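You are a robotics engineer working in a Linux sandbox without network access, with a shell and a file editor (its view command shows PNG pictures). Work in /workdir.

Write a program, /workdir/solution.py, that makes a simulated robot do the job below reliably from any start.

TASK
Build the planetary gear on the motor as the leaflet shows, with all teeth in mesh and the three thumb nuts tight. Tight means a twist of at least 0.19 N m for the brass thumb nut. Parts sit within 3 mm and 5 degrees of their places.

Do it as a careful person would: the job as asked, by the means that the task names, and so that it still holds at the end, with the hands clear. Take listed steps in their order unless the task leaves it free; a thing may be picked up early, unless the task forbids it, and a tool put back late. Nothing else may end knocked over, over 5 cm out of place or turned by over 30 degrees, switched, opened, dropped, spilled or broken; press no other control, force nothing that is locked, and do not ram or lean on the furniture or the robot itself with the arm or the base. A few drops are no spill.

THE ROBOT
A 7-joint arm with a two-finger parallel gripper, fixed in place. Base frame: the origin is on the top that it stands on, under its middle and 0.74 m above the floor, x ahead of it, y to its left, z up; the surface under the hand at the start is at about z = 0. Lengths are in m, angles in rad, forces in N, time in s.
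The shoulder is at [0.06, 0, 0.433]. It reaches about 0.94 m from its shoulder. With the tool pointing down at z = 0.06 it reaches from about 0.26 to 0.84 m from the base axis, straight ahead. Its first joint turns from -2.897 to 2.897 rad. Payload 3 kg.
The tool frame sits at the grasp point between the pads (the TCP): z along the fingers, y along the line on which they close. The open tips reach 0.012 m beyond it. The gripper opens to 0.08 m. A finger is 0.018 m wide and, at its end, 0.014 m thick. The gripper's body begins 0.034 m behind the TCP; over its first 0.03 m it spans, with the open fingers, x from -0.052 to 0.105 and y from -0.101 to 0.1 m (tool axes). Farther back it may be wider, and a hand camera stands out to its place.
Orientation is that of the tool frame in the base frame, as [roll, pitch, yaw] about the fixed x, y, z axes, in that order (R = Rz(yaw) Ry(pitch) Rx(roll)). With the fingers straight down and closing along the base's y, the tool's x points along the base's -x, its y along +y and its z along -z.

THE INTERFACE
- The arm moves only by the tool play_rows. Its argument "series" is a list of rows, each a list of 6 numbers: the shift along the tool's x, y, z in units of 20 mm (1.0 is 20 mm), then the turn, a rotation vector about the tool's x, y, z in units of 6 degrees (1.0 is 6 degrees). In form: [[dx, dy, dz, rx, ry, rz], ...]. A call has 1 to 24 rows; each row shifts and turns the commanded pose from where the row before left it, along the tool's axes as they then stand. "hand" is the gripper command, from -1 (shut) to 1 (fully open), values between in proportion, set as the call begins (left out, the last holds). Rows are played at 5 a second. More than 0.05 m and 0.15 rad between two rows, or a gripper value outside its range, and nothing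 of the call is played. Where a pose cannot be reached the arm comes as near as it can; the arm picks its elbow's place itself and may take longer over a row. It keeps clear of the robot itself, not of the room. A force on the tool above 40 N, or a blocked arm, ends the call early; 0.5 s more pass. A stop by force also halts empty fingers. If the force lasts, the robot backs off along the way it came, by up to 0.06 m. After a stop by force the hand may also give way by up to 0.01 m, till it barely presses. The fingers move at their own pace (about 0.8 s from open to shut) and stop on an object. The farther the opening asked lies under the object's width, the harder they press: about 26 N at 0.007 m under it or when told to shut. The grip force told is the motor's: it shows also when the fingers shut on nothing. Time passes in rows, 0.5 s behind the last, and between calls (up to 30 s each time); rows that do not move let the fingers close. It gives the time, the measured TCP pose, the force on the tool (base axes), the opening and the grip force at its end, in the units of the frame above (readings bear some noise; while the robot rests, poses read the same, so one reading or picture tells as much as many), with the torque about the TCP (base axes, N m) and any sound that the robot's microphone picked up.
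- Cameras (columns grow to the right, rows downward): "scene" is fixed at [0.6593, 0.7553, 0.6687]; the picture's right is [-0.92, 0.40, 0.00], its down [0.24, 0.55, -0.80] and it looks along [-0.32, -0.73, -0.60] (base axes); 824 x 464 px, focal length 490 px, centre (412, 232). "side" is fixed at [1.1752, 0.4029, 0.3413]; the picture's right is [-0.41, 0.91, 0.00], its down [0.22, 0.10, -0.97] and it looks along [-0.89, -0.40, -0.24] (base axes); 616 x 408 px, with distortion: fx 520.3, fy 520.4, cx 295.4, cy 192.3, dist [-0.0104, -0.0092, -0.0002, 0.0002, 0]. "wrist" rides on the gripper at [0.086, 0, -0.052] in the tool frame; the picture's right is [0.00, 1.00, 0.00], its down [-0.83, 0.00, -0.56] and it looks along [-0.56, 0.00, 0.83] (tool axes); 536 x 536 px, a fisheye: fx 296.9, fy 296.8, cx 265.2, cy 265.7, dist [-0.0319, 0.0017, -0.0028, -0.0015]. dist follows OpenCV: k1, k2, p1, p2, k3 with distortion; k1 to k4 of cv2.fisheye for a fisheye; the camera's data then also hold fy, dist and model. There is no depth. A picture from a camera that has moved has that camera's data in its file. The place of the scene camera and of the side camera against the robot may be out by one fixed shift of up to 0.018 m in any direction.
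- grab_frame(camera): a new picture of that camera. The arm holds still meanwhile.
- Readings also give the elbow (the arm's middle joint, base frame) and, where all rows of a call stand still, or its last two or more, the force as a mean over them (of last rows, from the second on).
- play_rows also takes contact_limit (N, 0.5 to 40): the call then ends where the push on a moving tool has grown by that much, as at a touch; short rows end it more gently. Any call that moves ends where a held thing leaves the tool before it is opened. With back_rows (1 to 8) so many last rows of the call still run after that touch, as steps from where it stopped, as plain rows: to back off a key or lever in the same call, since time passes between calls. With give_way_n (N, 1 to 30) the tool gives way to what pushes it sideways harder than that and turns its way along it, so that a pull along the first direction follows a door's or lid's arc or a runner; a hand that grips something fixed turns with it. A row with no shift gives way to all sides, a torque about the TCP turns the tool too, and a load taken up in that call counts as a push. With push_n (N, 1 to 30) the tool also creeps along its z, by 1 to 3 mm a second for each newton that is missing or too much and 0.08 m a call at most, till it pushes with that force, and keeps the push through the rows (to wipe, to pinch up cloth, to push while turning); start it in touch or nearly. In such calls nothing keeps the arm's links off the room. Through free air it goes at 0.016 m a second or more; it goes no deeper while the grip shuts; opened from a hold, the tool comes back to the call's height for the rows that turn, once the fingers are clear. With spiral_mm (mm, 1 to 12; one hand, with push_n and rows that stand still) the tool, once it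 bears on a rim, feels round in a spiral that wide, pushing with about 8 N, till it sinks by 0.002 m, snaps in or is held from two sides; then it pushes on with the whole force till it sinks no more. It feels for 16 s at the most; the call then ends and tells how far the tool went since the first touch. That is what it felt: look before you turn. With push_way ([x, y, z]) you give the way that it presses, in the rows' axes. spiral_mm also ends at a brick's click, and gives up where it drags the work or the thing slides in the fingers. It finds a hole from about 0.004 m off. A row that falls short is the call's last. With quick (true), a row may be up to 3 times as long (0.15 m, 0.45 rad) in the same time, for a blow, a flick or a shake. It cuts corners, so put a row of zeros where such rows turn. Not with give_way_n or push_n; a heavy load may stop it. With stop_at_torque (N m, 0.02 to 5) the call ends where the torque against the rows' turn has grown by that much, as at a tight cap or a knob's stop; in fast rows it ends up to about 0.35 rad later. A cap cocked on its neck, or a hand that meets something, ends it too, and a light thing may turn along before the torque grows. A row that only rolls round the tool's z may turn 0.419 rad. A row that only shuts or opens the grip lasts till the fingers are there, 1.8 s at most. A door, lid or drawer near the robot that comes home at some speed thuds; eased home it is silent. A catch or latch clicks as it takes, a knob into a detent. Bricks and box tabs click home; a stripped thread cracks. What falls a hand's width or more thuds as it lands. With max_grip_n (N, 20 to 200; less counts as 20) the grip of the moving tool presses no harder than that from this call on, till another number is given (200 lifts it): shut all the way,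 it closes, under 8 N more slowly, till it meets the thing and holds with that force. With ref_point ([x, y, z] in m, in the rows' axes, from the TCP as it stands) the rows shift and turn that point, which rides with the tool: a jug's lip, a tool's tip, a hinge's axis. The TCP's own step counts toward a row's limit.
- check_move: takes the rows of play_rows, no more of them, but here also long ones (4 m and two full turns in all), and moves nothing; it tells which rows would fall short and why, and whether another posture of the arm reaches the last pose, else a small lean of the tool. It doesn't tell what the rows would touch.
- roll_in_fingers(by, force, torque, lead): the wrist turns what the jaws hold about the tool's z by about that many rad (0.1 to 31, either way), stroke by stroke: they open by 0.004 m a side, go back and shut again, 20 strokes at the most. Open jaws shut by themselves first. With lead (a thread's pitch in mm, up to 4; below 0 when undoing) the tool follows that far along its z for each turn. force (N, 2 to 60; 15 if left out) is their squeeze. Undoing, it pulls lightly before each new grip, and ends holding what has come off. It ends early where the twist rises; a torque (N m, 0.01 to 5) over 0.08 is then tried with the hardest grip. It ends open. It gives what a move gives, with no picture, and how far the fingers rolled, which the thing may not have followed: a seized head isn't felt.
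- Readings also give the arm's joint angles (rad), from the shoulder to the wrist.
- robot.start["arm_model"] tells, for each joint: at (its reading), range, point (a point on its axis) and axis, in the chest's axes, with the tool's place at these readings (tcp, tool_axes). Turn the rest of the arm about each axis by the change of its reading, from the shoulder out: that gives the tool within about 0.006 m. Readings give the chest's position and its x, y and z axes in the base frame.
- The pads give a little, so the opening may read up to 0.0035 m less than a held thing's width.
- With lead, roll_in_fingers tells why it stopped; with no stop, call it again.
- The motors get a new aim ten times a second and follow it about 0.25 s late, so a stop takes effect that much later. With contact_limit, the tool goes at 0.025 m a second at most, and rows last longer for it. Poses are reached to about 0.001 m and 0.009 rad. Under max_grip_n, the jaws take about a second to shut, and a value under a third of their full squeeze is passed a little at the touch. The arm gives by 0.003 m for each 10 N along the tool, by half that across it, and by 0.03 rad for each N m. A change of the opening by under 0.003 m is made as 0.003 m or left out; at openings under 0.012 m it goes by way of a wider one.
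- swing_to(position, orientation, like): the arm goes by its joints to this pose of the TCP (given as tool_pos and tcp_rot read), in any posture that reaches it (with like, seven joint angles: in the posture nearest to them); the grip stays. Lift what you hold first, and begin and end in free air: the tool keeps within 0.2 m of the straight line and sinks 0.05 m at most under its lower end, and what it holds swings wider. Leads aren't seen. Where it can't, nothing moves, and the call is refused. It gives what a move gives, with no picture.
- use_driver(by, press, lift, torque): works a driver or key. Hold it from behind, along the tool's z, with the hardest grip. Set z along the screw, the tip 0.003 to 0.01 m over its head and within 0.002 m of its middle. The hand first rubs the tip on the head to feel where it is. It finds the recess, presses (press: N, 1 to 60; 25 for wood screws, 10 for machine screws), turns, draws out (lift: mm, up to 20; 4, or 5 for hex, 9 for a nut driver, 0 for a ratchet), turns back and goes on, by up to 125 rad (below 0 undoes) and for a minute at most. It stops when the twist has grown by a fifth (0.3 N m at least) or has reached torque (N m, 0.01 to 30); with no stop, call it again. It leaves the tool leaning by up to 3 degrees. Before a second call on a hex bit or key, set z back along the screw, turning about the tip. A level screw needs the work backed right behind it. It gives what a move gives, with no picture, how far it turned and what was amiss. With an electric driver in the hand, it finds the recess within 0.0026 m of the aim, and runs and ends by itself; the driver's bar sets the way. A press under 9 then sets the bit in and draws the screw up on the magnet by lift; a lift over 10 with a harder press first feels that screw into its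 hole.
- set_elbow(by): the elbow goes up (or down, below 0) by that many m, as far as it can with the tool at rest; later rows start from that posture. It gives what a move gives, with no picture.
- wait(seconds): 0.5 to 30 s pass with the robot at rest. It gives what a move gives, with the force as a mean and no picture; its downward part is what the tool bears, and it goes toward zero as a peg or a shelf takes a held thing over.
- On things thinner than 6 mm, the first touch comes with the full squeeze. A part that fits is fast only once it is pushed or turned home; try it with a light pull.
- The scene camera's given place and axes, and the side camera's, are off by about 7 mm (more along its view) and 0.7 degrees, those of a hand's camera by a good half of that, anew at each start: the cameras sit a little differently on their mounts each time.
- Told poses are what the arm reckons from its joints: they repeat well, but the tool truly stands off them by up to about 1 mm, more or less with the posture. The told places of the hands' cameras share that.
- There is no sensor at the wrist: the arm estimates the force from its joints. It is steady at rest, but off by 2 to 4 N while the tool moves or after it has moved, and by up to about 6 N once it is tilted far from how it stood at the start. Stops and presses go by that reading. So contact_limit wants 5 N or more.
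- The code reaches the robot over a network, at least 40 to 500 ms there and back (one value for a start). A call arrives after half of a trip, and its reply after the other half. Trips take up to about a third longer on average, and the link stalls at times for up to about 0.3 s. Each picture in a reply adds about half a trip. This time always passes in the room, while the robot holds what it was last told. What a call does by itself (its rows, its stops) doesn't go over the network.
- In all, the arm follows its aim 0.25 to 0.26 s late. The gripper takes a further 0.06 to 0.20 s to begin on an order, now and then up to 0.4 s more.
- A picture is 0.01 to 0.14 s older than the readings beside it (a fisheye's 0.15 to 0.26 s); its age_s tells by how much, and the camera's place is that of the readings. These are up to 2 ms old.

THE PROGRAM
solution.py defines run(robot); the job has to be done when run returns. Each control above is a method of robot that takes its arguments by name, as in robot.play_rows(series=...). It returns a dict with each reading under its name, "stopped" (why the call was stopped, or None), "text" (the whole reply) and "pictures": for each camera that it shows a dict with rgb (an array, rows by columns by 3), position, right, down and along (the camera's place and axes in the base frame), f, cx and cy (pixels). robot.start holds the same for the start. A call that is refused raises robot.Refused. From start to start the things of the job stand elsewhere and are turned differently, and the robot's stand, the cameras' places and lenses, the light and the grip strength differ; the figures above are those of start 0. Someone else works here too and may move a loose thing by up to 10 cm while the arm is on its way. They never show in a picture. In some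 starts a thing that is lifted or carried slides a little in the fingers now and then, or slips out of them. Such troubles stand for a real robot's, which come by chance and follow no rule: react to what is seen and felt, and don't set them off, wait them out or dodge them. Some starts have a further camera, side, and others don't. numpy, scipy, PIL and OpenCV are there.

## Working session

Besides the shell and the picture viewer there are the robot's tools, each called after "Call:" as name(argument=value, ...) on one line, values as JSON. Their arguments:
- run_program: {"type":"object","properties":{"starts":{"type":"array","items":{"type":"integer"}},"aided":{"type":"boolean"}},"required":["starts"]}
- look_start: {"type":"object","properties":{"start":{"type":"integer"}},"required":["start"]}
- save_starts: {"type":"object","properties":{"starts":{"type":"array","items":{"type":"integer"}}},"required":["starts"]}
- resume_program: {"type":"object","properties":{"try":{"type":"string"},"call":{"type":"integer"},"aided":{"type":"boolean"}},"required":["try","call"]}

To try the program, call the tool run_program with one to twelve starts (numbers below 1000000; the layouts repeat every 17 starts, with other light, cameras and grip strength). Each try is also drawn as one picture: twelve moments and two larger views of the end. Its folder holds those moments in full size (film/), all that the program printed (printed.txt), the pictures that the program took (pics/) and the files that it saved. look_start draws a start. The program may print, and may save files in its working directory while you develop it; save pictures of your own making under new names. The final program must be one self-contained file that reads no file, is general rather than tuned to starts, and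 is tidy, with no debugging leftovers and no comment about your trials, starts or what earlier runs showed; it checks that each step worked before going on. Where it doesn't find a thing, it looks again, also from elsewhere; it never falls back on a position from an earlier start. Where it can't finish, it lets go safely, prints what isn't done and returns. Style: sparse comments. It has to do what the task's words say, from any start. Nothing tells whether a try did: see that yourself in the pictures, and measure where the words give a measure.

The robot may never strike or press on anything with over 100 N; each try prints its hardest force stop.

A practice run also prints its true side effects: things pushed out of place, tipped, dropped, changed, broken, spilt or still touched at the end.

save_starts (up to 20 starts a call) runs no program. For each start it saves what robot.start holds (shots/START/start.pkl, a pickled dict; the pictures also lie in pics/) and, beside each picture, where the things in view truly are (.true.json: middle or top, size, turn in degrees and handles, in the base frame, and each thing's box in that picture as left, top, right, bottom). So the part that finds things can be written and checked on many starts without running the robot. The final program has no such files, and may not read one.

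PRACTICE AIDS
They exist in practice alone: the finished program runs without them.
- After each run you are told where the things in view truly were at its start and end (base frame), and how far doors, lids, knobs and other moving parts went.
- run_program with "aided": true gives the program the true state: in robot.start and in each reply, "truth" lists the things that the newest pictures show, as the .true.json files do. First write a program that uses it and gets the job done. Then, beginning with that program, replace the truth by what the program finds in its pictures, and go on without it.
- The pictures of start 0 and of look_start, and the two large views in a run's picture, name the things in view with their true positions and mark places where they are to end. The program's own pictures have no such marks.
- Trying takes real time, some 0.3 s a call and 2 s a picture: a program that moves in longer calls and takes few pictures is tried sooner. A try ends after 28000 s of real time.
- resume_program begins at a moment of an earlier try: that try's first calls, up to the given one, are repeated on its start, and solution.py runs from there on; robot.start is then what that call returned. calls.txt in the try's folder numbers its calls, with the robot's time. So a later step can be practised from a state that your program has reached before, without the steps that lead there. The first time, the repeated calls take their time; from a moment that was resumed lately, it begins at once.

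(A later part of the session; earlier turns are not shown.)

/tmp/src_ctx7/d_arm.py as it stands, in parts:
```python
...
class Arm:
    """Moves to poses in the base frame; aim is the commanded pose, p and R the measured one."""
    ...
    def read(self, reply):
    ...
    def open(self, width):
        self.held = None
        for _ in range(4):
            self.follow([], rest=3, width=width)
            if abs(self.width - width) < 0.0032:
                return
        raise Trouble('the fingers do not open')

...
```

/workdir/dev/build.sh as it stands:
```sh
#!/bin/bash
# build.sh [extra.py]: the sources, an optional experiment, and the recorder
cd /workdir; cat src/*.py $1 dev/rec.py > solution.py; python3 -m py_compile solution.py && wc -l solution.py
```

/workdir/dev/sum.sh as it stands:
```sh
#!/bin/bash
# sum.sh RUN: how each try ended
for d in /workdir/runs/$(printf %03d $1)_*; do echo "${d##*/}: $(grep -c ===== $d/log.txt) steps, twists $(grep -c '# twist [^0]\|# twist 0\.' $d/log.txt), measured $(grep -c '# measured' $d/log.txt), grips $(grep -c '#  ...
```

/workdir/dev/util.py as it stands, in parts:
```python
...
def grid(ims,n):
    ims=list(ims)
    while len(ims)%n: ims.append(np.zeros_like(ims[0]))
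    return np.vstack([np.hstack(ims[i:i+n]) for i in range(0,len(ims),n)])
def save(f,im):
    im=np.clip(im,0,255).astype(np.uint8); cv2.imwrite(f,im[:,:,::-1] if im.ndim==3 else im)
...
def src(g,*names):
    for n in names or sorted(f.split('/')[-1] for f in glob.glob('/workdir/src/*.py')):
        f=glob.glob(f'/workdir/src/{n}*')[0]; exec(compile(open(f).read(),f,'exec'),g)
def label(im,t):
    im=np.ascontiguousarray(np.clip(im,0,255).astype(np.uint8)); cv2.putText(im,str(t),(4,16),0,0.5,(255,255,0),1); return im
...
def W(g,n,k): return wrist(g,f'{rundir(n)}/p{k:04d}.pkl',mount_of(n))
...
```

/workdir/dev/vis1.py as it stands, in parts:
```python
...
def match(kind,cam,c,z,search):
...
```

Call:
run_program(starts=[1026,3018,274,285,238,246,3007,3003,27,241], aided=true)

```text
start 1026: the program ran to its end; ended at 1647 s after 678 calls; force stops 0; side effects: none; picture: runs/038_start1026/film.png
truly, at the start (base frame, m): sun gear middle [0.468, 0.353, 0.009], turned 66.0 degrees; ring gear middle [0.243, 0.139, 0.009], turned 41.0 degrees; retainer middle [0.286, -0.057, 0.005], turned -36.0 degrees; brass bush middle [0.48, 0.585, 0.01], turned 93.0 degrees; planet gear middle [0.758, 0.349, 0.009], turned 41.0 degrees; brass bush middle [0.419, 0.095, 0.01], turned 2.0 degrees; planet gear middle [0.485, 0.209, 0.009], turned -96.0 degrees; brass bush middle [0.369, 0.436, 0.01], turned -161.0 degrees; planet gear middle [0.552, 0.299, 0.009], turned -170.0 degrees; brass thumb nut middle [0.177, 0.213, 0.007], turned -56.0 degrees; brass thumb nut middle [0.465, 0.444, 0.007], turned 130.0 degrees; brass thumb nut middle [0.556, 0.507, 0.007], turned -179.0 degrees
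truly, at the end (base frame, m): sun gear middle [0.371, 0.265, 0.081], turned 49.0 degrees; ring gear middle [0.371, 0.264, 0.081], turned -6.0 degrees; retainer middle [0.369, 0.256, 0.096], turned 165.0 degrees; brass bush middle [0.4, 0.273, 0.081], turned 48.0 degrees; planet gear middle [0.399, 0.272, 0.081], turned -34.0 degrees; brass bush middle [0.364, 0.236, 0.081], turned 100.0 degrees; planet gear middle [0.35, 0.285, 0.081], turned -121.0 degrees; planet gear middle [0.364, 0.236, 0.081], turned -151.0 degrees; brass thumb nut middle [0.4, 0.273, 0.108], turned 7.0 degrees; brass thumb nut middle [0.35, 0.286, 0.108], turned 142.0 degrees; brass thumb nut middle [0.363, 0.236, 0.108], turned -173.0 degrees; leaflet middle [0.177, 0.452, 0.133], turned 52.0 degrees

start 3018: the program ran to its end; ended at 1407 s after 621 calls; force stops 0; side effects: none; picture: runs/038_start3018/film.png
truly, at the start (base frame, m): sun gear middle [0.689, 0.003, 0.009], turned 167.0 degrees; ring gear middle [0.307, 0.119, 0.009], turned 62.0 degrees; retainer middle [0.146, -0.24, 0.005], turned -152.0 degrees; brass bush middle [0.816, 0.011, 0.01], turned 141.0 degrees; planet gear middle [0.508, -0.18, 0.009], turned -49.0 degrees; brass bush middle [0.789, -0.106, 0.01], turned 172.0 degrees; planet gear middle [0.582, 0.087, 0.009], turned 50.0 degrees; brass bush middle [0.777, -0.047, 0.01], turned -97.0 degrees; planet gear middle [0.635, -0.092, 0.009], turned 129.0 degrees; brass thumb nut middle [0.758, 0.145, 0.007], turned -111.0 degrees; brass thumb nut middle [0.572, -0.012, 0.007], turned -70.0 degrees; brass thumb nut middle [0.486, 0.126, 0.007], turned 147.0 degrees
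truly, at the end (base frame, m): sun gear middle [0.4, -0.025, 0.081], turned 1.0 degrees; ring gear middle [0.4, -0.024, 0.081], turned 70.0 degrees; retainer middle [0.4, -0.016, 0.096], turned 0.0 degrees; brass bush middle [0.426, -0.04, 0.081], turned 21.0 degrees; planet gear middle [0.4, 0.005, 0.081], turned 74.0 degrees; brass bush middle [0.374, -0.04, 0.081], turned 157.0 degrees; planet gear middle [0.374, -0.04, 0.081], turned 74.0 degrees; brass bush middle [0.4, 0.005, 0.081], turned -18.0 degrees; planet gear middle [0.426, -0.039, 0.081], turned 105.0 degrees; brass thumb nut middle [0.426, -0.04, 0.108], turned -120.0 degrees; brass thumb nut middle [0.4, 0.005, 0.108], turned -29.0 degrees; brass thumb nut middle [0.374, -0.04, 0.108], turned 62.0 degrees; leaflet middle [0.38, 0.313, 0.133], turned -2.0 degrees

start 274: the program ran to its end; ended at 1657 s after 679 calls; force stops 1, the hardest at 40 N; side effects: none; picture: runs/038_start274/film.png
truly, at the start (base frame, m): sun gear middle [0.358, 0.71, 0.009], turned -129.0 degrees; ring gear middle [0.191, 0.268, 0.009], turned 133.0 degrees; retainer middle [0.264, 0.008, 0.005], turned 138.0 degrees; brass bush middle [0.518, 0.292, 0.01], turned 24.0 degrees; planet gear middle [0.518, 0.396, 0.009], turned 139.0 degrees; brass bush middle [0.418, 0.706, 0.01], turned -52.0 degrees; planet gear middle [0.54, 0.504, 0.009], turned -76.0 degrees; brass bush middle [0.359, 0.579, 0.01], turned 11.0 degrees; planet gear middle [0.262, 0.505, 0.009], turned -42.0 degrees; brass thumb nut middle [0.704, 0.319, 0.007], turned 134.0 degrees; brass thumb nut middle [0.444, 0.587, 0.007], turned 127.0 degrees; brass thumb nut middle [0.636, 0.569, 0.007], turned 45.0 degrees
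truly, at the end (base frame, m): sun gear middle [0.371, 0.336, 0.081], turned 45.0 degrees; ring gear middle [0.371, 0.335, 0.081], turned 116.0 degrees; retainer middle [0.379, 0.338, 0.096], turned -76.0 degrees; brass bush middle [0.35, 0.357, 0.081], turned 12.0 degrees; planet gear middle [0.35, 0.357, 0.081], turned 122.0 degrees; brass bush middle [0.4, 0.344, 0.081], turned -86.0 degrees; planet gear middle [0.399, 0.343, 0.081], turned -120.0 degrees; brass bush middle [0.363, 0.306, 0.081], turned -35.0 degrees; planet gear middle [0.363, 0.307, 0.081], turned -90.0 degrees; brass thumb nut middle [0.363, 0.307, 0.108], turned 163.0 degrees; brass thumb nut middle [0.35, 0.357, 0.108], turned 140.0 degrees; brass thumb nut middle [0.4, 0.344, 0.108], turned 23.0 degrees; leaflet middle [0.109, 0.553, 0.133], turned 48.0 degrees

start 285: the program ran to its end; ended at 1775 s after 712 calls; force stops 0; side effects: none; picture: runs/038_start285/film.png
truly, at the start (base frame, m): sun gear middle [0.407, 0.613, 0.009], turned 19.0 degrees; ring gear middle [0.191, 0.314, 0.009], turned -145.0 degrees; retainer middle [-0.068, 0.428, 0.005], turned -103.0 degrees; brass bush middle [0.322, 0.59, 0.01], turned -28.0 degrees; planet gear middle [0.04, 0.37, 0.009], turned -106.0 degrees; brass bush middle [0.255, 0.483, 0.01], turned 134.0 degrees; planet gear middle [0.106, 0.636, 0.009], turned -44.0 degrees; brass bush middle [0.225, 0.553, 0.01], turned 171.0 degrees; planet gear middle [0.274, 0.528, 0.009], turned -100.0 degrees; brass thumb nut middle [0.25, 0.684, 0.007], turned 105.0 degrees; brass thumb nut middle [0.252, 0.758, 0.007], turned -11.0 degrees; brass thumb nut middle [0.472, 0.496, 0.007], turned 127.0 degrees; leaflet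 middle [-0.083, 0.726, 0.133], turned 48.0 degrees
truly, at the end (base frame, m): sun gear middle [0.088, 0.477, 0.081], turned 45.0 degrees; ring gear middle [0.088, 0.477, 0.081], turned 75.0 degrees; retainer middle [0.097, 0.479, 0.096], turned -75.0 degrees; brass bush middle [0.117, 0.485, 0.081], turned -73.0 degrees; planet gear middle [0.067, 0.498, 0.081], turned 0.0 degrees; brass bush middle [0.08, 0.448, 0.081], turned -20.0 degrees; planet gear middle [0.08, 0.448, 0.081], turned 89.0 degrees; brass bush middle [0.067, 0.498, 0.081], turned -40.0 degrees; planet gear middle [0.117, 0.485, 0.081], turned -150.0 degrees; brass thumb nut middle [0.067, 0.499, 0.108], turned 133.0 degrees; brass thumb nut middle [0.081, 0.448, 0.108], turned -74.0 degrees; brass thumb nut middle [0.117, 0.485, 0.108], turned 125.0 degrees; leaflet middle [-0.083, 0.726, 0.133], turned 48.0 degrees

start 238: the program ran to its end; ended at 2114 s after 1161 calls; force stops 0; side effects: none; picture: runs/038_start238/film.png
truly, at the start (base frame, m): sun gear middle [0.316, -0.211, 0.009], turned 52.0 degrees; ring gear middle [0.435, 0.219, 0.009], turned 69.0 degrees; retainer middle [0.554, 0.32, 0.005], turned 36.0 degrees; brass bush middle [0.462, -0.101, 0.01], turned 77.0 degrees; planet gear middle [0.504, 0.095, 0.009], turned -175.0 degrees; brass bush middle [0.346, -0.138, 0.01], turned 117.0 degrees; planet gear middle [0.023, -0.267, 0.009], turned 117.0 degrees; brass bush middle [0.235, -0.106, 0.01], turned -149.0 degrees; planet gear middle [0.17, 0.067, 0.009], turned -121.0 degrees; brass thumb nut middle [0.403, -0.137, 0.007], turned -133.0 degrees; brass thumb nut middle [0.197, -0.169, 0.007], turned -7.0 degrees; brass thumb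 nut middle [0.234, -0.307, 0.007], turned -136.0 degrees
truly, at the end (base frame, m): sun gear middle [0.406, 0.018, 0.081], turned -139.0 degrees; ring gear middle [0.407, 0.018, 0.081], turned -34.0 degrees; retainer middle [0.409, 0.026, 0.096], turned -16.0 degrees; brass bush middle [0.428, -0.004, 0.081], turned -92.0 degrees; planet gear middle [0.428, -0.004, 0.081], turned -54.0 degrees; planet gear middle [0.378, 0.011, 0.081], turned -118.0 degrees; brass bush middle [0.378, 0.01, 0.081], turned -99.0 degrees; planet gear middle [0.414, 0.047, 0.081], turned -59.0 degrees; brass thumb nut middle [0.434, 0.027, 0.079], turned -70.0 degrees; brass thumb nut middle [0.414, 0.047, 0.108], turned 61.0 degrees; brass thumb nut middle [0.428, -0.004, 0.108], turned -61.0 degrees; leaflet middle [0.637, -0.213, 0.133], turned -131.0 degrees
Trouble: no nut can be taken.
Not done: nut 3

start 246: the program ran to its end; ended at 1411 s after 625 calls; force stops 0; side effects: none; picture: runs/038_start246/film.png
truly, at the start (base frame, m): sun gear middle [0.353, 0.282, 0.009], turned 151.0 degrees; ring gear middle [0.31, 0.564, 0.009], turned -159.0 degrees; retainer middle [0.581, 0.54, 0.005], turned 40.0 degrees; brass bush middle [0.489, 0.339, 0.01], turned 134.0 degrees; planet gear middle [0.189, 0.132, 0.009], turned 17.0 degrees; brass bush middle [0.343, 0.344, 0.01], turned 34.0 degrees; planet gear middle [0.042, 0.471, 0.009], turned 157.0 degrees; brass bush middle [0.193, 0.483, 0.01], turned -92.0 degrees; planet gear middle [0.252, 0.303, 0.009], turned -62.0 degrees; brass thumb nut middle [0.567, 0.373, 0.007], turned 44.0 degrees; brass thumb nut middle [0.391, 0.199, 0.007], turned 54.0 degrees; brass thumb nut middle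 [0.506, 0.382, 0.007], turned 120.0 degrees
truly, at the end (base frame, m): sun gear middle [0.407, 0.442, 0.081], turned -136.0 degrees; ring gear middle [0.406, 0.442, 0.081], turned -175.0 degrees; retainer middle [0.398, 0.439, 0.096], turned 105.0 degrees; brass bush middle [0.427, 0.421, 0.081], turned 100.0 degrees; planet gear middle [0.378, 0.434, 0.081], turned -178.0 degrees; brass bush middle [0.414, 0.471, 0.081], turned 43.0 degrees; planet gear middle [0.414, 0.471, 0.081], turned 151.0 degrees; brass bush middle [0.378, 0.435, 0.081], turned 28.0 degrees; planet gear middle [0.427, 0.421, 0.081], turned -150.0 degrees; brass thumb nut middle [0.428, 0.421, 0.108], turned 166.0 degrees; brass thumb nut middle [0.377, 0.434, 0.108], turned 40.0 degrees; brass thumb nut middle [0.414, 0.471, 0.108], turned -162.0 degrees; leaflet middle [0.718, 0.305, 0.133], turned -144.0 degrees

start 3007: the program ran to its end; ended at 1744 s after 737 calls; force stops 0; side effects: none; picture: runs/038_start3007/film.png
truly, at the start (base frame, m): sun gear middle [0.525, 0.558, 0.009], turned 91.0 degrees; ring gear middle [0.331, 0.341, 0.009], turned 28.0 degrees; retainer middle [0.268, 0.005, 0.005], turned -1.0 degrees; brass bush middle [0.534, 0.091, 0.01], turned -84.0 degrees; planet gear middle [0.555, 0.351, 0.009], turned -40.0 degrees; brass bush middle [0.759, 0.404, 0.01], turned 3.0 degrees; planet gear middle [0.675, 0.29, 0.009], turned 125.0 degrees; brass bush middle [0.562, 0.197, 0.01], turned 15.0 degrees; planet gear middle [0.443, 0.395, 0.009], turned -116.0 degrees; brass thumb nut middle [0.518, 0.173, 0.007], turned 66.0 degrees; brass thumb nut middle [0.574, 0.52, 0.007], turned -48.0 degrees; brass thumb nut middle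 [0.49, 0.447, 0.007], turned -22.0 degrees; leaflet middle [0.205, 0.491, 0.133], turned 41.0 degrees
truly, at the end (base frame, m): sun gear middle [0.407, 0.229, 0.081], turned 44.0 degrees; ring gear middle [0.407, 0.229, 0.081], turned -75.0 degrees; retainer middle [0.404, 0.221, 0.096], turned 165.0 degrees; brass bush middle [0.398, 0.201, 0.081], turned -25.0 degrees; planet gear middle [0.399, 0.2, 0.081], turned -29.0 degrees; brass bush middle [0.435, 0.237, 0.081], turned -59.0 degrees; planet gear middle [0.435, 0.237, 0.081], turned 119.0 degrees; brass bush middle [0.385, 0.251, 0.081], turned 122.0 degrees; planet gear middle [0.386, 0.25, 0.081], turned -90.0 degrees; brass thumb nut middle [0.385, 0.251, 0.108], turned 3.0 degrees; brass thumb nut middle [0.436, 0.238, 0.108], turned -73.0 degrees; brass thumb nut middle [0.399, 0.201, 0.108], turned -19.0 degrees; leaflet middle [0.205, 0.491, 0.133], turned 41.0 degrees

start 3003: the program ran to its end; ended at 1425 s after 639 calls; force stops 0; side effects: none; picture: runs/038_start3003/film.png
truly, at the start (base frame, m): sun gear middle [0.728, 0.252, 0.009], turned -47.0 degrees; ring gear middle [0.387, -0.006, 0.009], turned 19.0 degrees; retainer middle [0.272, -0.133, 0.005], turned -31.0 degrees; brass bush middle [0.267, 0.302, 0.01], turned -27.0 degrees; planet gear middle [0.582, 0.403, 0.009], turned -128.0 degrees; brass bush middle [0.619, 0.356, 0.01], turned -163.0 degrees; planet gear middle [0.57, 0.324, 0.009], turned 96.0 degrees; brass bush middle [0.553, 0.261, 0.01], turned -102.0 degrees; planet gear middle [0.756, 0.365, 0.009], turned 124.0 degrees; brass thumb nut middle [0.643, 0.29, 0.007], turned -119.0 degrees; brass thumb nut middle [0.412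, 0.411, 0.007], turned -160.0 degrees; brass thumb nut middle [0.446, 0.487, 0.007], turned 63.0 degrees; leaflet middle [0.202, 0.443, 0.133], turned 45.0 degrees
truly, at the end (base frame, m): sun gear middle [0.442, 0.194, 0.081], turned 45.0 degrees; ring gear middle [0.442, 0.195, 0.081], turned -55.0 degrees; retainer middle [0.44, 0.186, 0.096], turned 165.0 degrees; brass bush middle [0.434, 0.166, 0.081], turned -87.0 degrees; planet gear middle [0.434, 0.166, 0.081], turned -91.0 degrees; brass bush middle [0.471, 0.202, 0.081], turned -179.0 degrees; planet gear middle [0.42, 0.216, 0.081], turned -151.0 degrees; brass bush middle [0.42, 0.216, 0.081], turned -150.0 degrees; planet gear middle [0.47, 0.202, 0.081], turned 62.0 degrees; brass thumb nut middle [0.434, 0.165, 0.108], turned -112.0 degrees; brass thumb nut middle [0.421, 0.216, 0.108], turned 120.0 degrees; brass thumb nut middle [0.471, 0.202, 0.108], turned -49.0 degrees; leaflet middle [0.202, 0.443, 0.133], turned 45.0 degrees

start 27: the program ran to its end; ended at 1824 s after 780 calls; force stops 1, the hardest at 40 N; side effects: none; picture: runs/038_start27/film.png
truly, at the start (base frame, m): sun gear middle [0.761, 0.151, 0.009], turned 98.0 degrees; ring gear middle [0.238, 0.159, 0.009], turned 75.0 degrees; retainer middle [0.091, 0.321, 0.005], turned -42.0 degrees; brass bush middle [0.771, 0.259, 0.01], turned -135.0 degrees; planet gear middle [0.529, 0.407, 0.009], turned -100.0 degrees; brass bush middle [0.703, 0.39, 0.01], turned -32.0 degrees; planet gear middle [0.529, 0.262, 0.009], turned 64.0 degrees; brass bush middle [0.707, 0.098, 0.01], turned -147.0 degrees; planet gear middle [0.598, 0.179, 0.009], turned 174.0 degrees; brass thumb nut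 middle [0.396, 0.428, 0.007], turned -12.0 degrees; brass thumb nut middle [0.631, 0.392, 0.007], turned -167.0 degrees; brass thumb nut middle [0.604, 0.302, 0.007], turned -130.0 degrees; leaflet middle [0.375, 0.598, 0.133], turned -1.0 degrees
truly, at the end (base frame, m): sun gear middle [0.4, 0.275, 0.081], turned -1.0 degrees; ring gear middle [0.4, 0.275, 0.081], turned -130.0 degrees; retainer middle [0.4, 0.284, 0.096], turned -1.0 degrees; brass bush middle [0.426, 0.26, 0.081], turned 45.0 degrees; planet gear middle [0.375, 0.261, 0.081], turned 16.0 degrees; brass bush middle [0.4, 0.305, 0.081], turned -32.0 degrees; planet gear middle [0.4, 0.305, 0.081], turned 15.0 degrees; brass bush middle [0.374, 0.261, 0.081], turned 48.0 degrees; planet gear middle [0.425, 0.26, 0.081], turned 135.0 degrees; brass thumb nut middle [0.4, 0.305, 0.108], turned -16.0 degrees; brass thumb nut middle [0.426, 0.26, 0.108], turned 107.0 degrees; brass thumb nut middle [0.374, 0.26, 0.108], turned -105.0 degrees; leaflet middle [0.375, 0.598, 0.133], turned -1.0 degrees

start 241: the program ran to its end; ended at 1887 s after 733 calls; force stops 0; side effects: none; picture: runs/038_start241/film.png
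truly, at the start (base frame, m): sun gear middle [0.256, 0.565, 0.009], turned 99.0 degrees; ring gear middle [0.095, 0.267, 0.009], turned 41.0 degrees; retainer middle [0.217, 0.097, 0.005], turned -168.0 degrees; brass bush middle [0.378, 0.701, 0.01], turned -178.0 degrees; planet gear middle [0.259, 0.781, 0.009], turned -148.0 degrees; brass bush middle [0.468, 0.559, 0.01], turned -22.0 degrees; planet gear middle [0.432, 0.72, 0.009], turned -160.0 degrees; brass bush middle [0.318, 0.365, 0.01], turned -115.0 degrees; planet gear middle [0.551, 0.637, 0.009], turned 88.0 degrees; brass thumb nut middle [0.352, 0.653, 0.007], turned 56.0 degrees; brass thumb nut middle [0.553, 0.416, 0.007], turned 160.0 degrees; brass thumb nut middle [0.46, 0.493, 0.007], turned -36.0 degrees; leaflet middle [-0.083, 0.561, 0.133], turned 49.0 degrees
truly, at the end (base frame, m): sun gear middle [0.23, 0.407, 0.081], turned 45.0 degrees; ring gear middle [0.23, 0.406, 0.081], turned -165.0 degrees; retainer middle [0.238, 0.409, 0.096], turned -76.0 degrees; brass bush middle [0.259, 0.414, 0.081], turned -21.0 degrees; planet gear middle [0.222, 0.377, 0.081], turned 61.0 degrees; brass bush middle [0.222, 0.377, 0.081], turned 172.0 degrees; planet gear middle [0.209, 0.428, 0.081], turned -61.0 degrees; brass bush middle [0.209, 0.428, 0.081], turned 58.0 degrees; planet gear middle [0.259, 0.414, 0.081], turned 29.0 degrees; brass thumb nut middle [0.222, 0.378, 0.108], turned 72.0 degrees; brass thumb nut middle [0.259, 0.414, 0.108], turned -172.0 degrees; brass thumb nut middle [0.209, 0.428, 0.108], turned 7.0 degrees; leaflet middle [-0.083, 0.561, 0.133], turned 49.0 degrees
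```

```bash
cd /workdir; dev/sum.sh 38; grep -h '# close\|# slipped' runs/038_*/log.txt | awk '/close/{printf "%.2f ",$NF} /slipped/{print; }' | cut -c1-120; echo; grep -n '#' runs/038_start238/log.txt | sed -n '/===== nut/,$p' | grep -v 'stroke' | cut -c1-150 | head -70
```

```text
038_start1026: 13 steps, twists 2, measured 3, grips 16, strokes 14, refused 1, short 0 
038_start238: 13 steps, twists 3, measured 2, grips 15, strokes 12, refused 0, short 0 Trouble: no nut can be taken. Not done: nut 3 
038_start241: 13 steps, twists 1, measured 0, grips 19, strokes 17, refused 0, short 0 
038_start246: 13 steps, twists 1, measured 0, grips 15, strokes 16, refused 0, short 0 
038_start27: 13 steps, twists 0, measured 1, grips 14, strokes 37, refused 0, short 0 
038_start274: 13 steps, twists 3, measured 0, grips 17, strokes 17, refused 0, short 0 
038_start285: 13 steps, twists 1, measured 0, grips 13, strokes 30, refused 0, short 0 
038_start3003: 13 steps, twists 4, measured 1, grips 14, strokes 19, refused 0, short 0 
038_start3007: 13 steps, twists 1, measured 2, grips 14, strokes 33, refused 0, short 0 
038_start3018: 13 steps, twists 3, measured 1, grips 13, strokes 18, refused 0, short 0 
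0.72 0.72 0.76    # slipped [ 0.379   0.7001  0.168   0.5243 -0.0024  0.001 ]
   # slipped [ 0.4174  0.6013  0.1631 -2.104  -0.0181 -0.0035]
   # slipped [ 0.4102  0.2068  0.0403  0.5314 -0.0006  0.0006]
0.77 0.79    # slipped [ 0.7006  0.2801  0.1689 -2.445   0.0017 -0.0052]
   # slipped [ 0.6316  0.3906  0.1172 -2.3572  0.0021 -0.0048]
0.80    # slipped [ 0.5081  0.393   0.1688 -1.9622 -0.0029  0.0025]
0.79 0.78 0.76 0.76    # slipped [ 0.637  -0.0934  0.1666  2.7748  0.0006 -0.0025]

524:   # ===== nut 0
529:   # collar [ 0.4036 -0.1374  0.014   0.      0.      0.    ] 0.46808510638297873
530:   # inspect nut [ 0.4038 -0.1379] [ 0.4036 -0.1374  0.014   0.      0.      0.    ] 0.8115942028985508
531:   # grip (0, 0, -4) True 0.0 [-0.3802  0.724   0.      2.6015  0.     -0.1841 -1.1656]
537:   # before [ 0.4037 -0.1369  0.014  -0.     -0.      0.    ] 0.8913043478260869
541:   # gripped [ 0.4039 -0.1369  0.014   3.927  -0.      0.    ] 0.8584905660377359 0.0241
545:   # in hand [-0.0451  0.0207 -0.     -0.     -0.      0.    ] 0.9245283018867925
552:   # lined up [-0.535   0.3315  0.3001] [-0.0006 -0.0011  0.0008]
554:   # sink 107.1 True
560:   # nut [428.2295  -3.0816 114.8086] 0.3115942028985507
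563:   # placed nut [ 0.434  -1.1206] 0.30434782608695654
576:   # measured nut [3.4972 3.219  0.0476] 0.34782608695652173
581:   # collar [ 0.1973 -0.17    0.014   0.      0.      0.    ] 0.4574468085106383
582:   # inspect nut [ 0.1969 -0.1703] [ 0.1973 -0.17    0.014  -0.      0.      0.    ] 0.8260869565217391
583:   # grip (-0.15, 0, -1) False 0.0 [-0.866   0.7438  0.      2.898   0.035  -0.3511 -3.2541]
589:   # before [ 0.1975 -0.1692  0.014   0.     -0.     -0.    ] 0.8913043478260869
593:   # gripped [ 0.1975 -0.1695  0.014   5.4978 -0.     -0.    ] 0.8365384615384616 0.0238
607:   # collar [ 0.235 -0.307  0.014 -0.    -0.     0.   ] 0.5106382978723404
608:   # inspect nut [ 0.2355 -0.3071] [ 0.235 -0.307  0.014 -0.     0.     0.   ] 0.7536231884057971
609:   # grip (0, 0, 3) True 0.0 [-1.0523  0.7237  0.      2.6443  0.     -0.2265 -0.005 ]
613:   # before [ 0.235  -0.3075  0.014   0.     -0.      0.    ] 0.8768115942028986
617:   # gripped [ 0.2353 -0.3073  0.014   2.0944  0.     -0.    ] 0.94 0.0234
624:   # in hand [-0.0083  0.0551  0.     -0.      0.      0.    ] 0.8712871287128713
631:   # lined up [0.0571 0.172  0.1999] [ 0.0001 -0.0049 -0.0049]
633:   # sink 107.5 False
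635:   # sink 107.4 False
637:   # sink 107.5 True
645:   # nut [428.5076  -3.053  118.2762] 0.8478260869565217
654:   # nut [428.4906  -3.1081 115.5549] 0.8478260869565217
711:   # placed nut [-0.0338 -0.0866] 0.8405797101449275
712:   # ===== nut 1
717:   # collar [ 0.1674 -0.3622  0.014   0.     -0.      0.    ] 0.4574468085106383
718:   # inspect nut [ 0.1671 -0.362 ] [ 0.1673 -0.3621  0.014  -0.      0.      0.    ] 0.8043478260869565
719:   # grip (0, 0, 3) True 0.0 [-1.2823  0.7251  0.      2.5817  0.     -0.1653  0.0268]
723:   # before [ 0.1673 -0.3618  0.014  -0.      0.      0.    ] 0.8913043478260869
727:   # gripped [ 0.1676 -0.3627  0.014   1.8326  0.     -0.    ] 0.9230769230769231 0.0238
734:   # in hand [-0.0793  0.0381 -0.     -0.     -0.      0.    ] 0.8653846153846154
741:   # lined up [-0.0186 -0.2103 -0.    ] [0.0006 0.0002 0.0013]
743:   # sink 107.0 True
751:   # nut [415.0225  47.13   118.2808] 0.8478260869565217
760:   # nut [415.097   47.1661 115.3735] 0.8478260869565217
817:   # placed nut [-0.1712 -0.2326] 0.7753623188405797
818:   # ===== nut 2
856:   # new bush [0.3056 0.1964] 1
860:   # new nut [0.3885 0.1133] 13
868:   # side nut 0 1.0 1.0 [3. 0. 0.]
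905:   # new bush [0.3049 0.195 ] 2
952:   # new bush [0.306  0.1964] 2
956:   # new nut [0.3886 0.1128] 13
964:   # side nut 0 1.0 1.0 [3. 0. 0.]
1001:   # new bush [0.3072 0.1965] 2
1048:   # new bush [0.3066 0.1964] 2
1095:   # new bush [0.3067 0.1964] 1
1142:   # new bush [0.306  0.1964] 2
1189:   # new bush [0.3078 0.1961] 2
1236:   # new bush [0.3063 0.1964] 1
1240:   # new nut [0.3879 0.1133] 13
1248:   # side nut 0 1.0 1.0 [3. 0. 0.]
1285:   # new bush [0.3064 0.1962] 2
1332:   # new bush [0.3106 0.196 ] 1
1379:   # new bush [0.3059 0.1963] 2
1383:   # new nut [0.3886 0.1131] 8
1391:   # side nut 0 1.0 1.0 [3. 0. 0.]
```

```bash
cd /workdir; sed -n 542,577p runs/038_start238/log.txt | cut -c1-330 | sed 's/mount>fit_in>//'; cd dev; cat > /tmp/v.py <<'E'
from util import *
import re
g=globals(); dbg=lambda *a: None; src(g)
L=open('/workdir/runs/038_start238/log.txt').read().split('\n')[541:577]
ks=[int(l.split()[0]) for l in L if ' PIC ' in l]
ims=[label(cv2.resize(W(g,'38_238',k).rgb[130:480,90:440]*1.3,None,fx=1.3,fy=1.3),k) for k in ks]
save('/tmp/m.png',grid(ims,3))
E
PYTHONPATH=.:$PYTHONPATH python3 /tmp/v.py
```

```text
380 t643.2 play_ mount>fetch>take n4 {} p[403.6, -137.2, 45.3] r[-3.142, -0.002, -2.358] F[-1.7, 1.9, -0.1] T[-0.07, 0.08, 0.08] w0.0241 g34.6  
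381 t645.3 play_ bring>travel n7 {} p[404.6, -94.2, 139.3] r[3.14, -0.002, -2.367] F[-1.1, 0.1, -0.5] T[0.09, 0.1, -0.05] w0.0241 g34.3  
382 PIC bring>check_hold>look
   # in hand [-0.0451  0.0207 -0.     -0.     -0.      0.    ] 0.9245283018867925
383 t647.2 play_ bring n6 {} p[427.8, -2.9, 139.7] r[3.14, -0.002, -2.367] F[-1.3, 1.1, -1.8] T[-0.24, -0.1, 0.0] w0.0241 g34.8  
384 t648.4 play_ screw>line_up n3 {'contact_limit': 8} p[428.6, -2.9, 132.5] r[3.14, -0.002, -2.367] F[-2.7, 2.2, -0.1] T[-0.06, -0.13, 0.07] w0.0241 g34.3  
385 t649.4 play_ screw>line_up n2 {'contact_limit': 8} p[427.3, -3.0, 129.9] r[3.14, -0.002, -2.367] F[-1.0, 1.8, -0.6] T[-0.05, 0.0, 0.13] w0.0241 g34.0  
386 t650.2 play_ screw>line_up n1 {'contact_limit': 8} p[428.5, -3.5, 127.8] r[3.14, -0.002, -2.367] F[-0.3, 0.6, -0.2] T[0.07, 0.06, -0.07] w0.0241 g34.1  
387 t651.0 play_ screw>line_up n1 {'contact_limit': 8} p[427.3, -3.5, 126.6] r[3.14, -0.002, -2.367] F[0.0, 1.1, 0.8] T[-0.09, 0.25, -0.17] w0.0241 g34.4  
388 t651.7 play_ screw>line_up n1 {'contact_limit': 8} p[428.4, -3.6, 125.6] r[3.14, -0.002, -2.367] F[-0.8, 0.7, 1.1] T[0.03, 0.21, -0.03] w0.0241 g34.7  
   # lined up [-0.535   0.3315  0.3001] [-0.0006 -0.0011  0.0008]
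389 t653.6 play_ screw>sink n7 {'contact_limit': 8} p[428.3, -3.3, 122.7] r[3.14, -0.002, -2.367] F[-0.1, 0.9, 0.2] T[0.02, 0.17, 0.04] w0.0241 g34.6 stopped in row 7: the force on the tool changed by as much as was asked; the commanded pose now lies on the ro 
   # sink 107.1 True
390 t676.8 roll_ screw>roll>roll n0 {'by': 17, 'force': 20, 'torque': 0.3, 'lead': 1.0} p[423.6, 5.1, 130.0] r[3.136, -0.004, -2.545] F[-1.98, 1.28, -0.22] T[-0.19, -0.19, -0.05] w0.0 g23.0 the grip shut on nothing {'fingers rolled': 3.316, 'strokes': 2}
391 t678.4 play_ screw>roll>open n3 {'hand': -0.07499999999999984} p[423.6, 5.1, 130.0] r[3.136, -0.004, -2.545] F[-1.98, 1.26, -0.22] T[-0.19, -0.19, -0.05] w0.0371 g0.1  
392 t679.5 play_ screw>roll n3 {} p[424.0, 5.3, 140.2] r[3.136, -0.004, -2.545] F[-2.2, 1.3, -0.8] T[-0.08, -0.14, 0.07] w0.0371 g0.1  
393 t680.7 play_ screw>roll>travel n3 {} p[428.4, -3.2, 139.7] r[-3.141, -0.002, -2.363] F[-1.3, 1.9, 0.0] T[-0.23, -0.03, -0.19] w0.0371 g0.1  
394 PIC screw>look
   # nut [428.2295  -3.0816 114.8086] 0.3115942028985507
395 t681.9 play_ mount>judge n2 {} p[428.9, -3.1, 144.4] r[3.142, -0.002, -2.365] F[-0.6, 0.4, -1.1] T[0.12, 0.12, 0.03] w0.0371 g0.2  
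396 PIC mount>judge>look
   # placed nut [ 0.434  -1.1206] 0.30434782608695654
397 t683.2 play_ mount>judge>measure>view>travel>rise n2 {} p[428.8, -3.0, 170.0] r[3.142, 0.0, -2.365] F[0.4, 0.6, -0.9] T[0.0, 0.4, -0.12] w0.0371 g0.1  
398 t686.8 swing mount>judge>measure>view>travel>cross>swing n0 {} p[428.6, -3.2, 170.1] r[3.141, -0.002, 1.826] F[0.0, 0.3, -2.0] T[-0.13, 0.2, 0.16] w0.0371 g0.1  
399 t687.9 play_ mount>judge>measure>view>travel n3 {} p[428.1, -3.4, 155.3] r[3.141, -0.002, 1.826] F[-0.7, 0.25, -0.67] T[0.1, 0.08, 0.08] w0.0371 g0.0  
400 PIC mount>judge>measure>view>look
401 t689.2 play_ mount>judge>measure>view>travel>rise n2 {} p[427.3, -3.0, 169.3] r[-3.142, -0.002, 1.827] F[-1.1, 0.4, -2.7] T[0.04, 0.17, -0.08] w0.0371 g0.1  
402 t692.8 swing mount>judge>measure>view>travel>cross>swing n0 {} p[428.5, -3.3, 169.6] r[3.14, 0.004, -2.363] F[-1.5, 0.2, -0.6] T[-0.04, -0.1, -0.1] w0.0371 g0.0  
403 t694.0 play_ mount>judge>measure>view>travel n3 {} p[428.0, -3.3, 155.2] r[3.14, 0.004, -2.365] F[0.49, -1.04, -1.43] T[0.08, 0.24, -0.09] w0.0371 g0.0  
404 PIC mount>judge>measure>view>look
405 t695.2 play_ mount>judge>measure>view>travel>rise n2 {} p[427.9, -3.3, 170.0] r[3.14, 0.004, -2.365] F[0.6, 0.1, -1.8] T[-0.04, 0.33, -0.21] w0.0371 g0.0  
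406 t698.8 swing mount>judge>measure>view>travel>cross>swing n0 {} p[428.4, -3.2, 169.7] r[3.142, 0.004, -0.272] F[-1.4, 0.1, 1.1] T[0.02, 0.03, 0.06] w0.0371 g0.1  
407 t700.0 play_ mount>judge>measure>view>travel n3 {} p[428.0, -2.9, 155.2] r[3.142, 0.004, -0.274] F[-1.63, 0.51, 0.08] T[-0.05, 0.13, -0.02] w0.0371 g0.1  
408 PIC mount>judge>measure>view>look
   # measured nut [3.4972 3.219  0.0476] 0.34782608695652173
409 t702.3 play_ mount>fetch>inspect>views>view>travel>rise n2 {} p[427.8, -2.9, 170.2] r[3.142, 0.004, -0.274] F[-1.6, 1.0, 0.2] T[0.06, 0.11, -0.1] w0.0371 g0.0  
```

View /tmp/m.png

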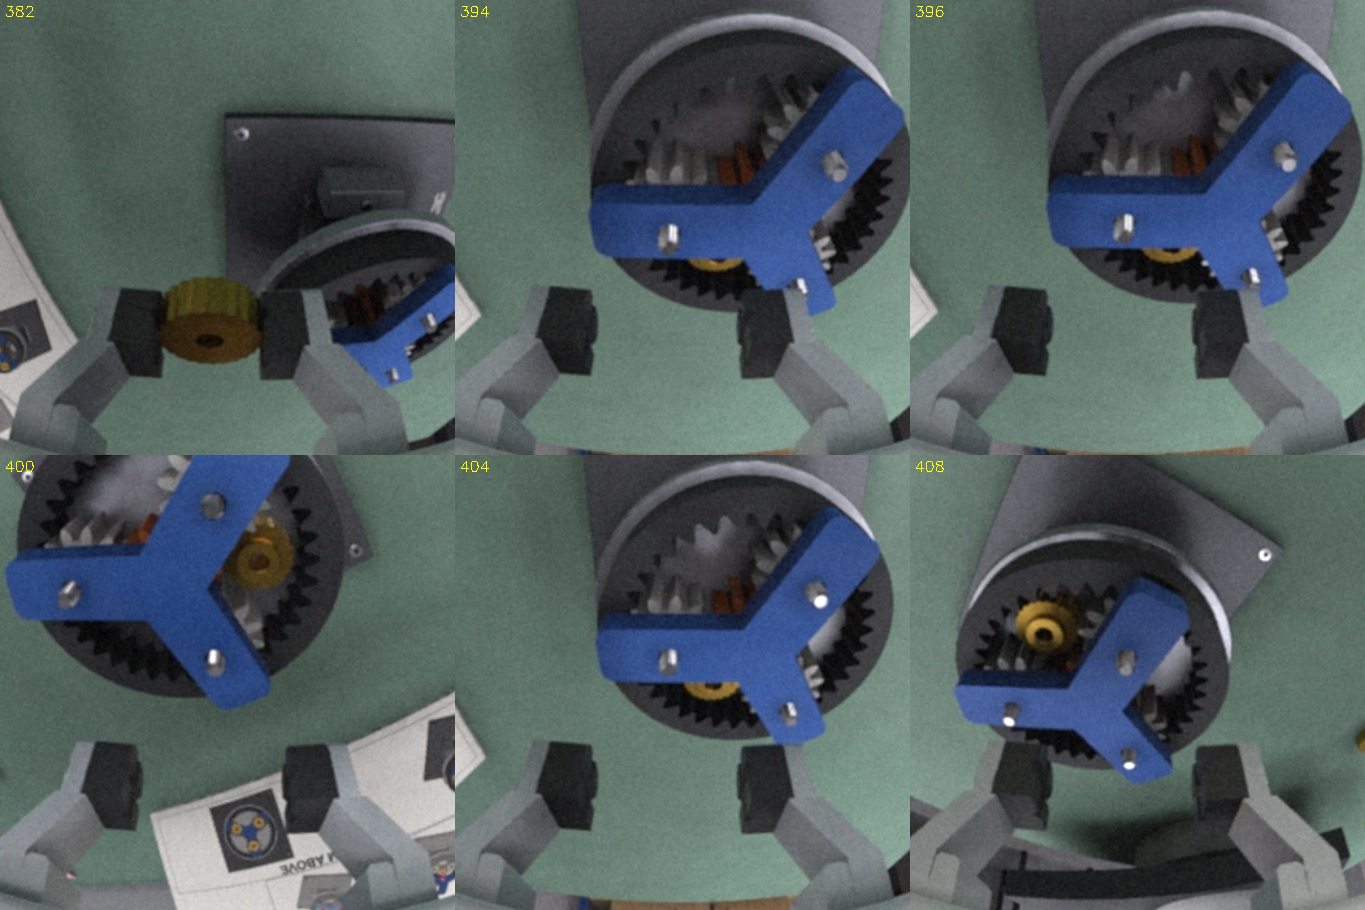

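```bash
cd /workdir/dev; cat > t20.py <<'E'
import re,glob,numpy as np
np.set_printoptions(precision=2,suppress=True)
rows=[]
for f in sorted(glob.glob('/workdir/runs/0[23]*/log.txt')):
    L=open(f).read().split('\n'); prev=None; lu=None
    for l in L:
        if '# lined up' in l: lu=np.array(re.findall(r'\[([^\]]*)\]',l)[0].split(),float)
        m=re.match(r'(\d+) t([\d.]+) (\w+) (\S+) .* p\[([^\]]*)\] r\[([^\]]*)\] F\[([^\]]*)\]',l)
        if not m: continue
        cur=(int(m[1]),float(m[2]),m[4],np.array(m[5].split(','),float),np.array(m[7].split(','),float),l)
        if m[3]=='roll_' and "'force': 20" in l and prev:
            rows.append((f.split('/')[3],cur[0],round(cur[1]-prev[1]),lu,prev[3][2],prev[4],cur[3]-prev[3],l[l.index(' w0'):][:130]))
        prev=cur
print(len(rows))
for r in rows:
    if r[0].startswith('038') or 'stroke' not in r[7] or np.hypot(*r[6][:2])>1.2 or 'nothing' in r[7]: print(*r)
E
python3 t20.py | sed 's/  */ /g' | cut -c1-210
```

```text
119
021_start47 630 61 [-0.17 -0.38 -0. ] 122.8 [-0.3 -1.1 0.6] [ 0.6 -1.2 -2.7] w0.0379 g0.1 {'fingers rolled': 17.0, 'strokes': 7}
024_start103 533 63 [-0.1 0.77 0.2 ] 122.6 [1. 1.8 1. ] [ 0.1 1.5 -3.1] w0.0378 g0.1 {'fingers rolled': 17.0, 'strokes': 7}
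024_start104 510 62 [0.06 0.03 0. ] 123.1 [-0.5 0.9 1.9] [-0.1 -1.2 -2.2] w0.0378 g0.1 {'fingers rolled': 17.0, 'strokes': 7}
024_start109 616 62 [ 0.76 0.64 -0.2 ] 122.7 [-0.8 -4.7 1. ] [ 0.2 1.7 -3. ] w0.0378 g0.1 {'fingers rolled': 17.0, 'strokes': 7}
024_start112 517 63 [ 0.72 0.8 -0. ] 122.9 [-1. 0.6 2.9] [ 0.2 1.4 -2.6] w0.0377 g0.1 {'fingers rolled': 17.0, 'strokes': 7}
038_start1026 417 62 [ 0.44 0.24 -0.4 ] 122.8 [1. 0. 1.2] [-0.2 0.6 -4.6] w0.038 g0.1 {'fingers rolled': 17.0, 'strokes': 7}
038_start1026 510 64 [ 0.15 0.18 -0. ] 122.6 [ 0.1 -0.1 0.8] [-0.3 0.7 -5.2] w0.038 g0.0 {'fingers rolled': 17.0, 'strokes': 7}
038_start1026 621 62 [0.07 0.58 0.3 ] 122.3 [-0.7 -0.1 2.5] [ 0.2 0. -5.3] w0.038 g0.1 {'fingers rolled': 17.0, 'strokes': 7}
038_start238 390 23 [-0.54 0.33 0.3 ] 122.7 [-0.1 0.9 0.2] [-4.7 8.4 7.3] w0.0 g23.0 the grip shut on nothing {'fingers rolled': 3.316, 'strokes': 2}
038_start238 455 63 [0.06 0.17 0.2 ] 122.8 [-0.6 0.7 -0.3] [ 0. -0.7 -3.3] w0.0378 g0.0 {'fingers rolled': 17.0, 'strokes': 7}
038_start238 543 62 [-0.02 -0.21 -0. ] 122.7 [0.3 0.3 0.8] [ 0. 0.2 -3.2] w0.0378 g0.1 {'fingers rolled': 17.0, 'strokes': 7}
038_start241 487 62 [-0.59 0.78 0.3 ] 123.1 [0.5 2. 0.3] [-0.5 0.2 -3.6] w0.0376 g0.0 {'fingers rolled': 17.0, 'strokes': 7}
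038_start241 575 63 [-0.49 0.04 -0.4 ] 122.5 [ 0.4 0.1 -0.7] [-0.3 0. -2.7] w0.0384 g0.1 {'fingers rolled': 17.0, 'strokes': 7}
038_start241 661 62 [ 0.77 0.22 -0.6 ] 123.3 [ 1.8 1.5 -0.2] [ 0.3 -0.2 -3.2] w0.0384 g0.0 {'fingers rolled': 17.0, 'strokes': 7}
038_start246 384 62 [ 0.48 0.38 -0.2 ] 122.4 [-1.3 -0.7 -0.5] [ 0.3 -0.3 -2.4] w0.0378 g0.1 {'fingers rolled': 17.0, 'strokes': 7}
038_start246 473 61 [-0.13 0. 0.2 ] 122.7 [ 0.1 0.1 -3.1] [ 0.2 -0.4 -2.6] w0.0378 g0.1 {'fingers rolled': 17.0, 'strokes': 7}
038_start246 568 62 [ 0.84 -0.25 0.1 ] 122.4 [-0.8 0.3 -3.3] [ 0.3 0.3 -1.5] w0.0378 g0.1 {'fingers rolled': 17.0, 'strokes': 7}
038_start27 369 61 [-0.6 -0.91 -0.3 ] 122.5 [-1.4 0.2 1.1] [-0.2 -0.2 -1.2] w0.0378 g0.0 {'fingers rolled': 17.0, 'strokes': 7}
038_start27 510 61 [-0.31 0.47 0.1 ] 122.8 [1.3 2.7 2.3] [-0.6 -0.1 -2. ] w0.0378 g0.1 {'fingers rolled': 17.0, 'strokes': 7}
038_start27 672 61 [ 0.36 0.02 -0.6 ] 123.2 [0.8 1. 1.5] [-0.3 0.2 -1.2] w0.0382 g0.0 {'fingers rolled': 17.0, 'strokes': 7}
038_start274 415 63 [-0.18 0.65 0.2 ] 122.9 [ 0.7 -1.8 1.1] [-0.2 0.9 -2.7] w0.038 g0.0 {'fingers rolled': 17.0, 'strokes': 7}
038_start274 506 62 [0.59 0.09 0.5 ] 122.9 [0.4 0. 2.5] [ 0.3 0.4 -2.8] w0.038 g0.1 {'fingers rolled': 17.0, 'strokes': 7}
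038_start274 607 62 [-0.45 -0.54 -0.5 ] 123.0 [-0.4 0.8 2.1] [-0.6 -0.2 -2.9] w0.0383 g0.1 {'fingers rolled': 17.0, 'strokes': 7}
038_start285 340 63 [-0.26 0.27 0.3 ] 122.7 [-0.7 -2.2 2.2] [ 0.2 -0.6 -3.2] w0.0384 g0.0 {'fingers rolled': 17.0, 'strokes': 7}
038_start285 484 64 [0.29 0.15 0.2 ] 123.5 [-2.7 -0.8 -1.6] [ 0.4 0. -2. ] w0.0378 g0.0 {'fingers rolled': 17.0, 'strokes': 7}
038_start285 611 62 [-0.2 -1.05 -0.3 ] 122.8 [-1.4 -0.3 -0.1] [-0.2 0.8 -1.6] w0.0378 g0.0 {'fingers rolled': 17.0, 'strokes': 7}
038_start3003 383 61 [0.46 0.6 0. ] 122.7 [1.4 1.6 0.7] [ 0.3 0.6 -2.6] w0.0378 g0.1 {'fingers rolled': 17.0, 'strokes': 7}
038_start3003 472 62 [ 0.05 0.02 -0.8 ] 122.6 [0.4 3.4 0.3] [ 0.3 0.2 -2.2] w0.0383 g0.0 {'fingers rolled': 17.0, 'strokes': 7}
038_start3003 567 63 [-0.14 -0.09 -0.7 ] 122.2 [ 1.5 2.4 -2.2] [-0.7 -0.2 -2.8] w0.0378 g0.0 {'fingers rolled': 17.0, 'strokes': 7}
038_start3007 386 62 [-0.02 -0.26 1. ] 122.6 [0.7 0.7 4. ] [-0.2 -0.5 -2.8] w0.0378 g0.1 {'fingers rolled': 17.0, 'strokes': 7}
038_start3007 511 62 [ 0.48 0.21 -0.4 ] 123.0 [ 1.9 0. -1.2] [ 0.1 0. -3.8] w0.0378 g0.1 {'fingers rolled': 17.0, 'strokes': 7}
038_start3007 637 61 [ 0.58 -0.08 -0.4 ] 123.2 [0.6 1.3 2.7] [ 0.6 0.2 -3.3] w0.0384 g0.2 {'fingers rolled': 17.0, 'strokes': 7}
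038_start3018 374 62 [ 0.04 -0.31 -0.3 ] 122.8 [0.6 0.1 2.9] [ 0.3 0.2 -2.9] w0.0378 g0.1 {'fingers rolled': 17.0, 'strokes': 7}
038_start3018 465 63 [ 0.01 -0.02 0.2 ] 122.3 [ 0.3 -0.1 0.6] [-0.2 0.3 -3. ] w0.0384 g0.1 {'fingers rolled': 17.0, 'strokes': 7}
038_start3018 556 62 [-0.04 0.02 0.5 ] 123.0 [2.7 3.3 1.9] [-0.2 0. -2.8] w0.0382 g0.1 {'fingers rolled': 17.0, 'strokes': 7}
```

```bash
cd /workdir/dev; cat > e11.py <<'E'


def run(robot):
    arm = Arm(robot)
    def state(tag):
        d = robot.grab_frame(camera='wrist')
        print(tag, (arm.p * 1000).round(1), arm.force, arm.width, [(t['centre'], t.get('yaw')) for t in d.get('truth') or [] if 'nut' in t['name'] and t['centre'][2] > 0.05])
    state('start')
    for k in range(3):
        d = robot.roll_in_fingers(by=2.4, force=20, torque=0.3, lead=1.0); arm.read(d); print(d['text'][-400:].replace('\n', ' | '))
        state(k)
E
./build.sh dev/e11.py; sed -n 389,391p ../runs/038_start238/calls.txt
```

```text
1768 solution.py
389 653.6 s play_rows
390 676.8 s roll_in_fingers
391 678.4 s play_rows
```

Call:
resume_program(try="038_start238", call=389, aided=true)

```text
start 238: the program ran to its end; ended at 694 s after 7 calls; force stops 0; side effects: none; picture: runs/039_start238/film.png
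truly, at the start (base frame, m): sun gear middle [0.316, -0.211, 0.009], turned 52.0 degrees; ring gear middle [0.435, 0.219, 0.009], turned 69.0 degrees; retainer middle [0.554, 0.32, 0.005], turned 36.0 degrees; brass bush middle [0.462, -0.101, 0.01], turned 77.0 degrees; planet gear middle [0.504, 0.095, 0.009], turned -175.0 degrees; brass bush middle [0.346, -0.138, 0.01], turned 117.0 degrees; planet gear middle [0.023, -0.267, 0.009], turned 117.0 degrees; brass bush middle [0.235, -0.106, 0.01], turned -149.0 degrees; planet gear middle [0.17, 0.067, 0.009], turned -121.0 degrees; brass thumb nut middle [0.403, -0.137, 0.007], turned -133.0 degrees; brass thumb nut middle [0.197, -0.169, 0.007], turned -7.0 degrees; brass thumb nut middle [0.234, -0.307, 0.007], turned -136.0 degrees
truly, at the end (base frame, m): sun gear middle [0.407, 0.017, 0.081], turned -138.0 degrees; ring gear middle [0.407, 0.018, 0.081], turned -34.0 degrees; retainer middle [0.409, 0.026, 0.096], turned -16.0 degrees; brass bush middle [0.428, -0.004, 0.082], turned -92.0 degrees; planet gear middle [0.428, -0.003, 0.081], turned -56.0 degrees; planet gear middle [0.378, 0.01, 0.081], turned -119.0 degrees; brass bush middle [0.378, 0.01, 0.082], turned -99.0 degrees; planet gear middle [0.414, 0.046, 0.081], turned -58.0 degrees; brass thumb nut middle [0.428, -0.004, 0.113], turned 174.0 degrees; brass thumb nut middle [0.197, -0.169, 0.007], turned -7.0 degrees; brass thumb nut middle [0.234, -0.307, 0.007], turned -136.0 degrees; leaflet middle [0.637, -0.213, 0.133], turned -131.0 degrees
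start [428.2  -3.3 122.9] [-0.1  0.9  0.2] 0.0241 [([0.428, -0.004, 0.114], -134.0)]
0.1231] | tcp_rot: [3.14, 0.004, 1.515] | ft_force: [-0.4, 0.6, -0.9] | mean force: [-0.48, 0.74, -1.32] | torque: [0.05, 0.14, 0.06] | gripper_width: 0.0381 | gripper_force: 0.0 | joint angles: [0.449, 0.346, -0.276, 2.717, 0.784, 0.126, 1.035] | elbow: [0.233, 0.059, 0.7029] | chest position: [-0.0001, -0.0001, 0.433] | chest axes: [[1.0, 0.0, 0.0], [0.0, 1.0, 0.0], [0.0, 0.0, 1.0]] | fingers rolled: 2.409 | strokes: 2
0 [428.2  -3.2 123.1] [-0.4  0.6 -0.9] 0.0381 [([0.428, -0.004, 0.114], 89.0)]
0.003, 0.1227] | tcp_rot: [-3.14, 0.005, 1.204] | ft_force: [0.9, 0.0, 0.3] | mean force: [0.89, 0.2, 0.22] | torque: [0.13, 0.37, 0.05] | gripper_width: 0.0385 | gripper_force: 0.1 | joint angles: [0.517, 0.36, -0.33, 2.705, 0.848, 0.148, 1.3] | elbow: [0.233, 0.0683, 0.7012] | chest position: [-0.0001, -0.0001, 0.433] | chest axes: [[1.0, 0.0, 0.0], [0.0, 1.0, 0.0], [0.0, 0.0, 1.0]] | fingers rolled: 2.409 | strokes: 2
1 [428.2  -3.  122.7] [0.9 0.  0.3] 0.0385 [([0.428, -0.004, 0.113], -49.0)]
1228] | tcp_rot: [-3.138, -0.002, 0.892] | ft_force: [-0.9, 0.8, -2.0] | mean force: [-0.77, 0.77, -2.42] | torque: [-0.03, -0.05, 0.03] | gripper_width: 0.0385 | gripper_force: 0.0 | joint angles: [0.564, 0.367, -0.37, 2.695, 0.92, 0.168, 1.555] | elbow: [0.2321, 0.0741, 0.7] | chest position: [-0.0001, -0.0001, 0.433] | chest axes: [[1.0, 0.0, 0.0], [0.0, 1.0, 0.0], [0.0, 0.0, 1.0]] | fingers rolled: 2.409 | strokes: 2
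2 [428.3  -2.8 122.8] [-0.9  0.8 -2. ] 0.0385 [([0.428, -0.004, 0.113], 174.0)]
```

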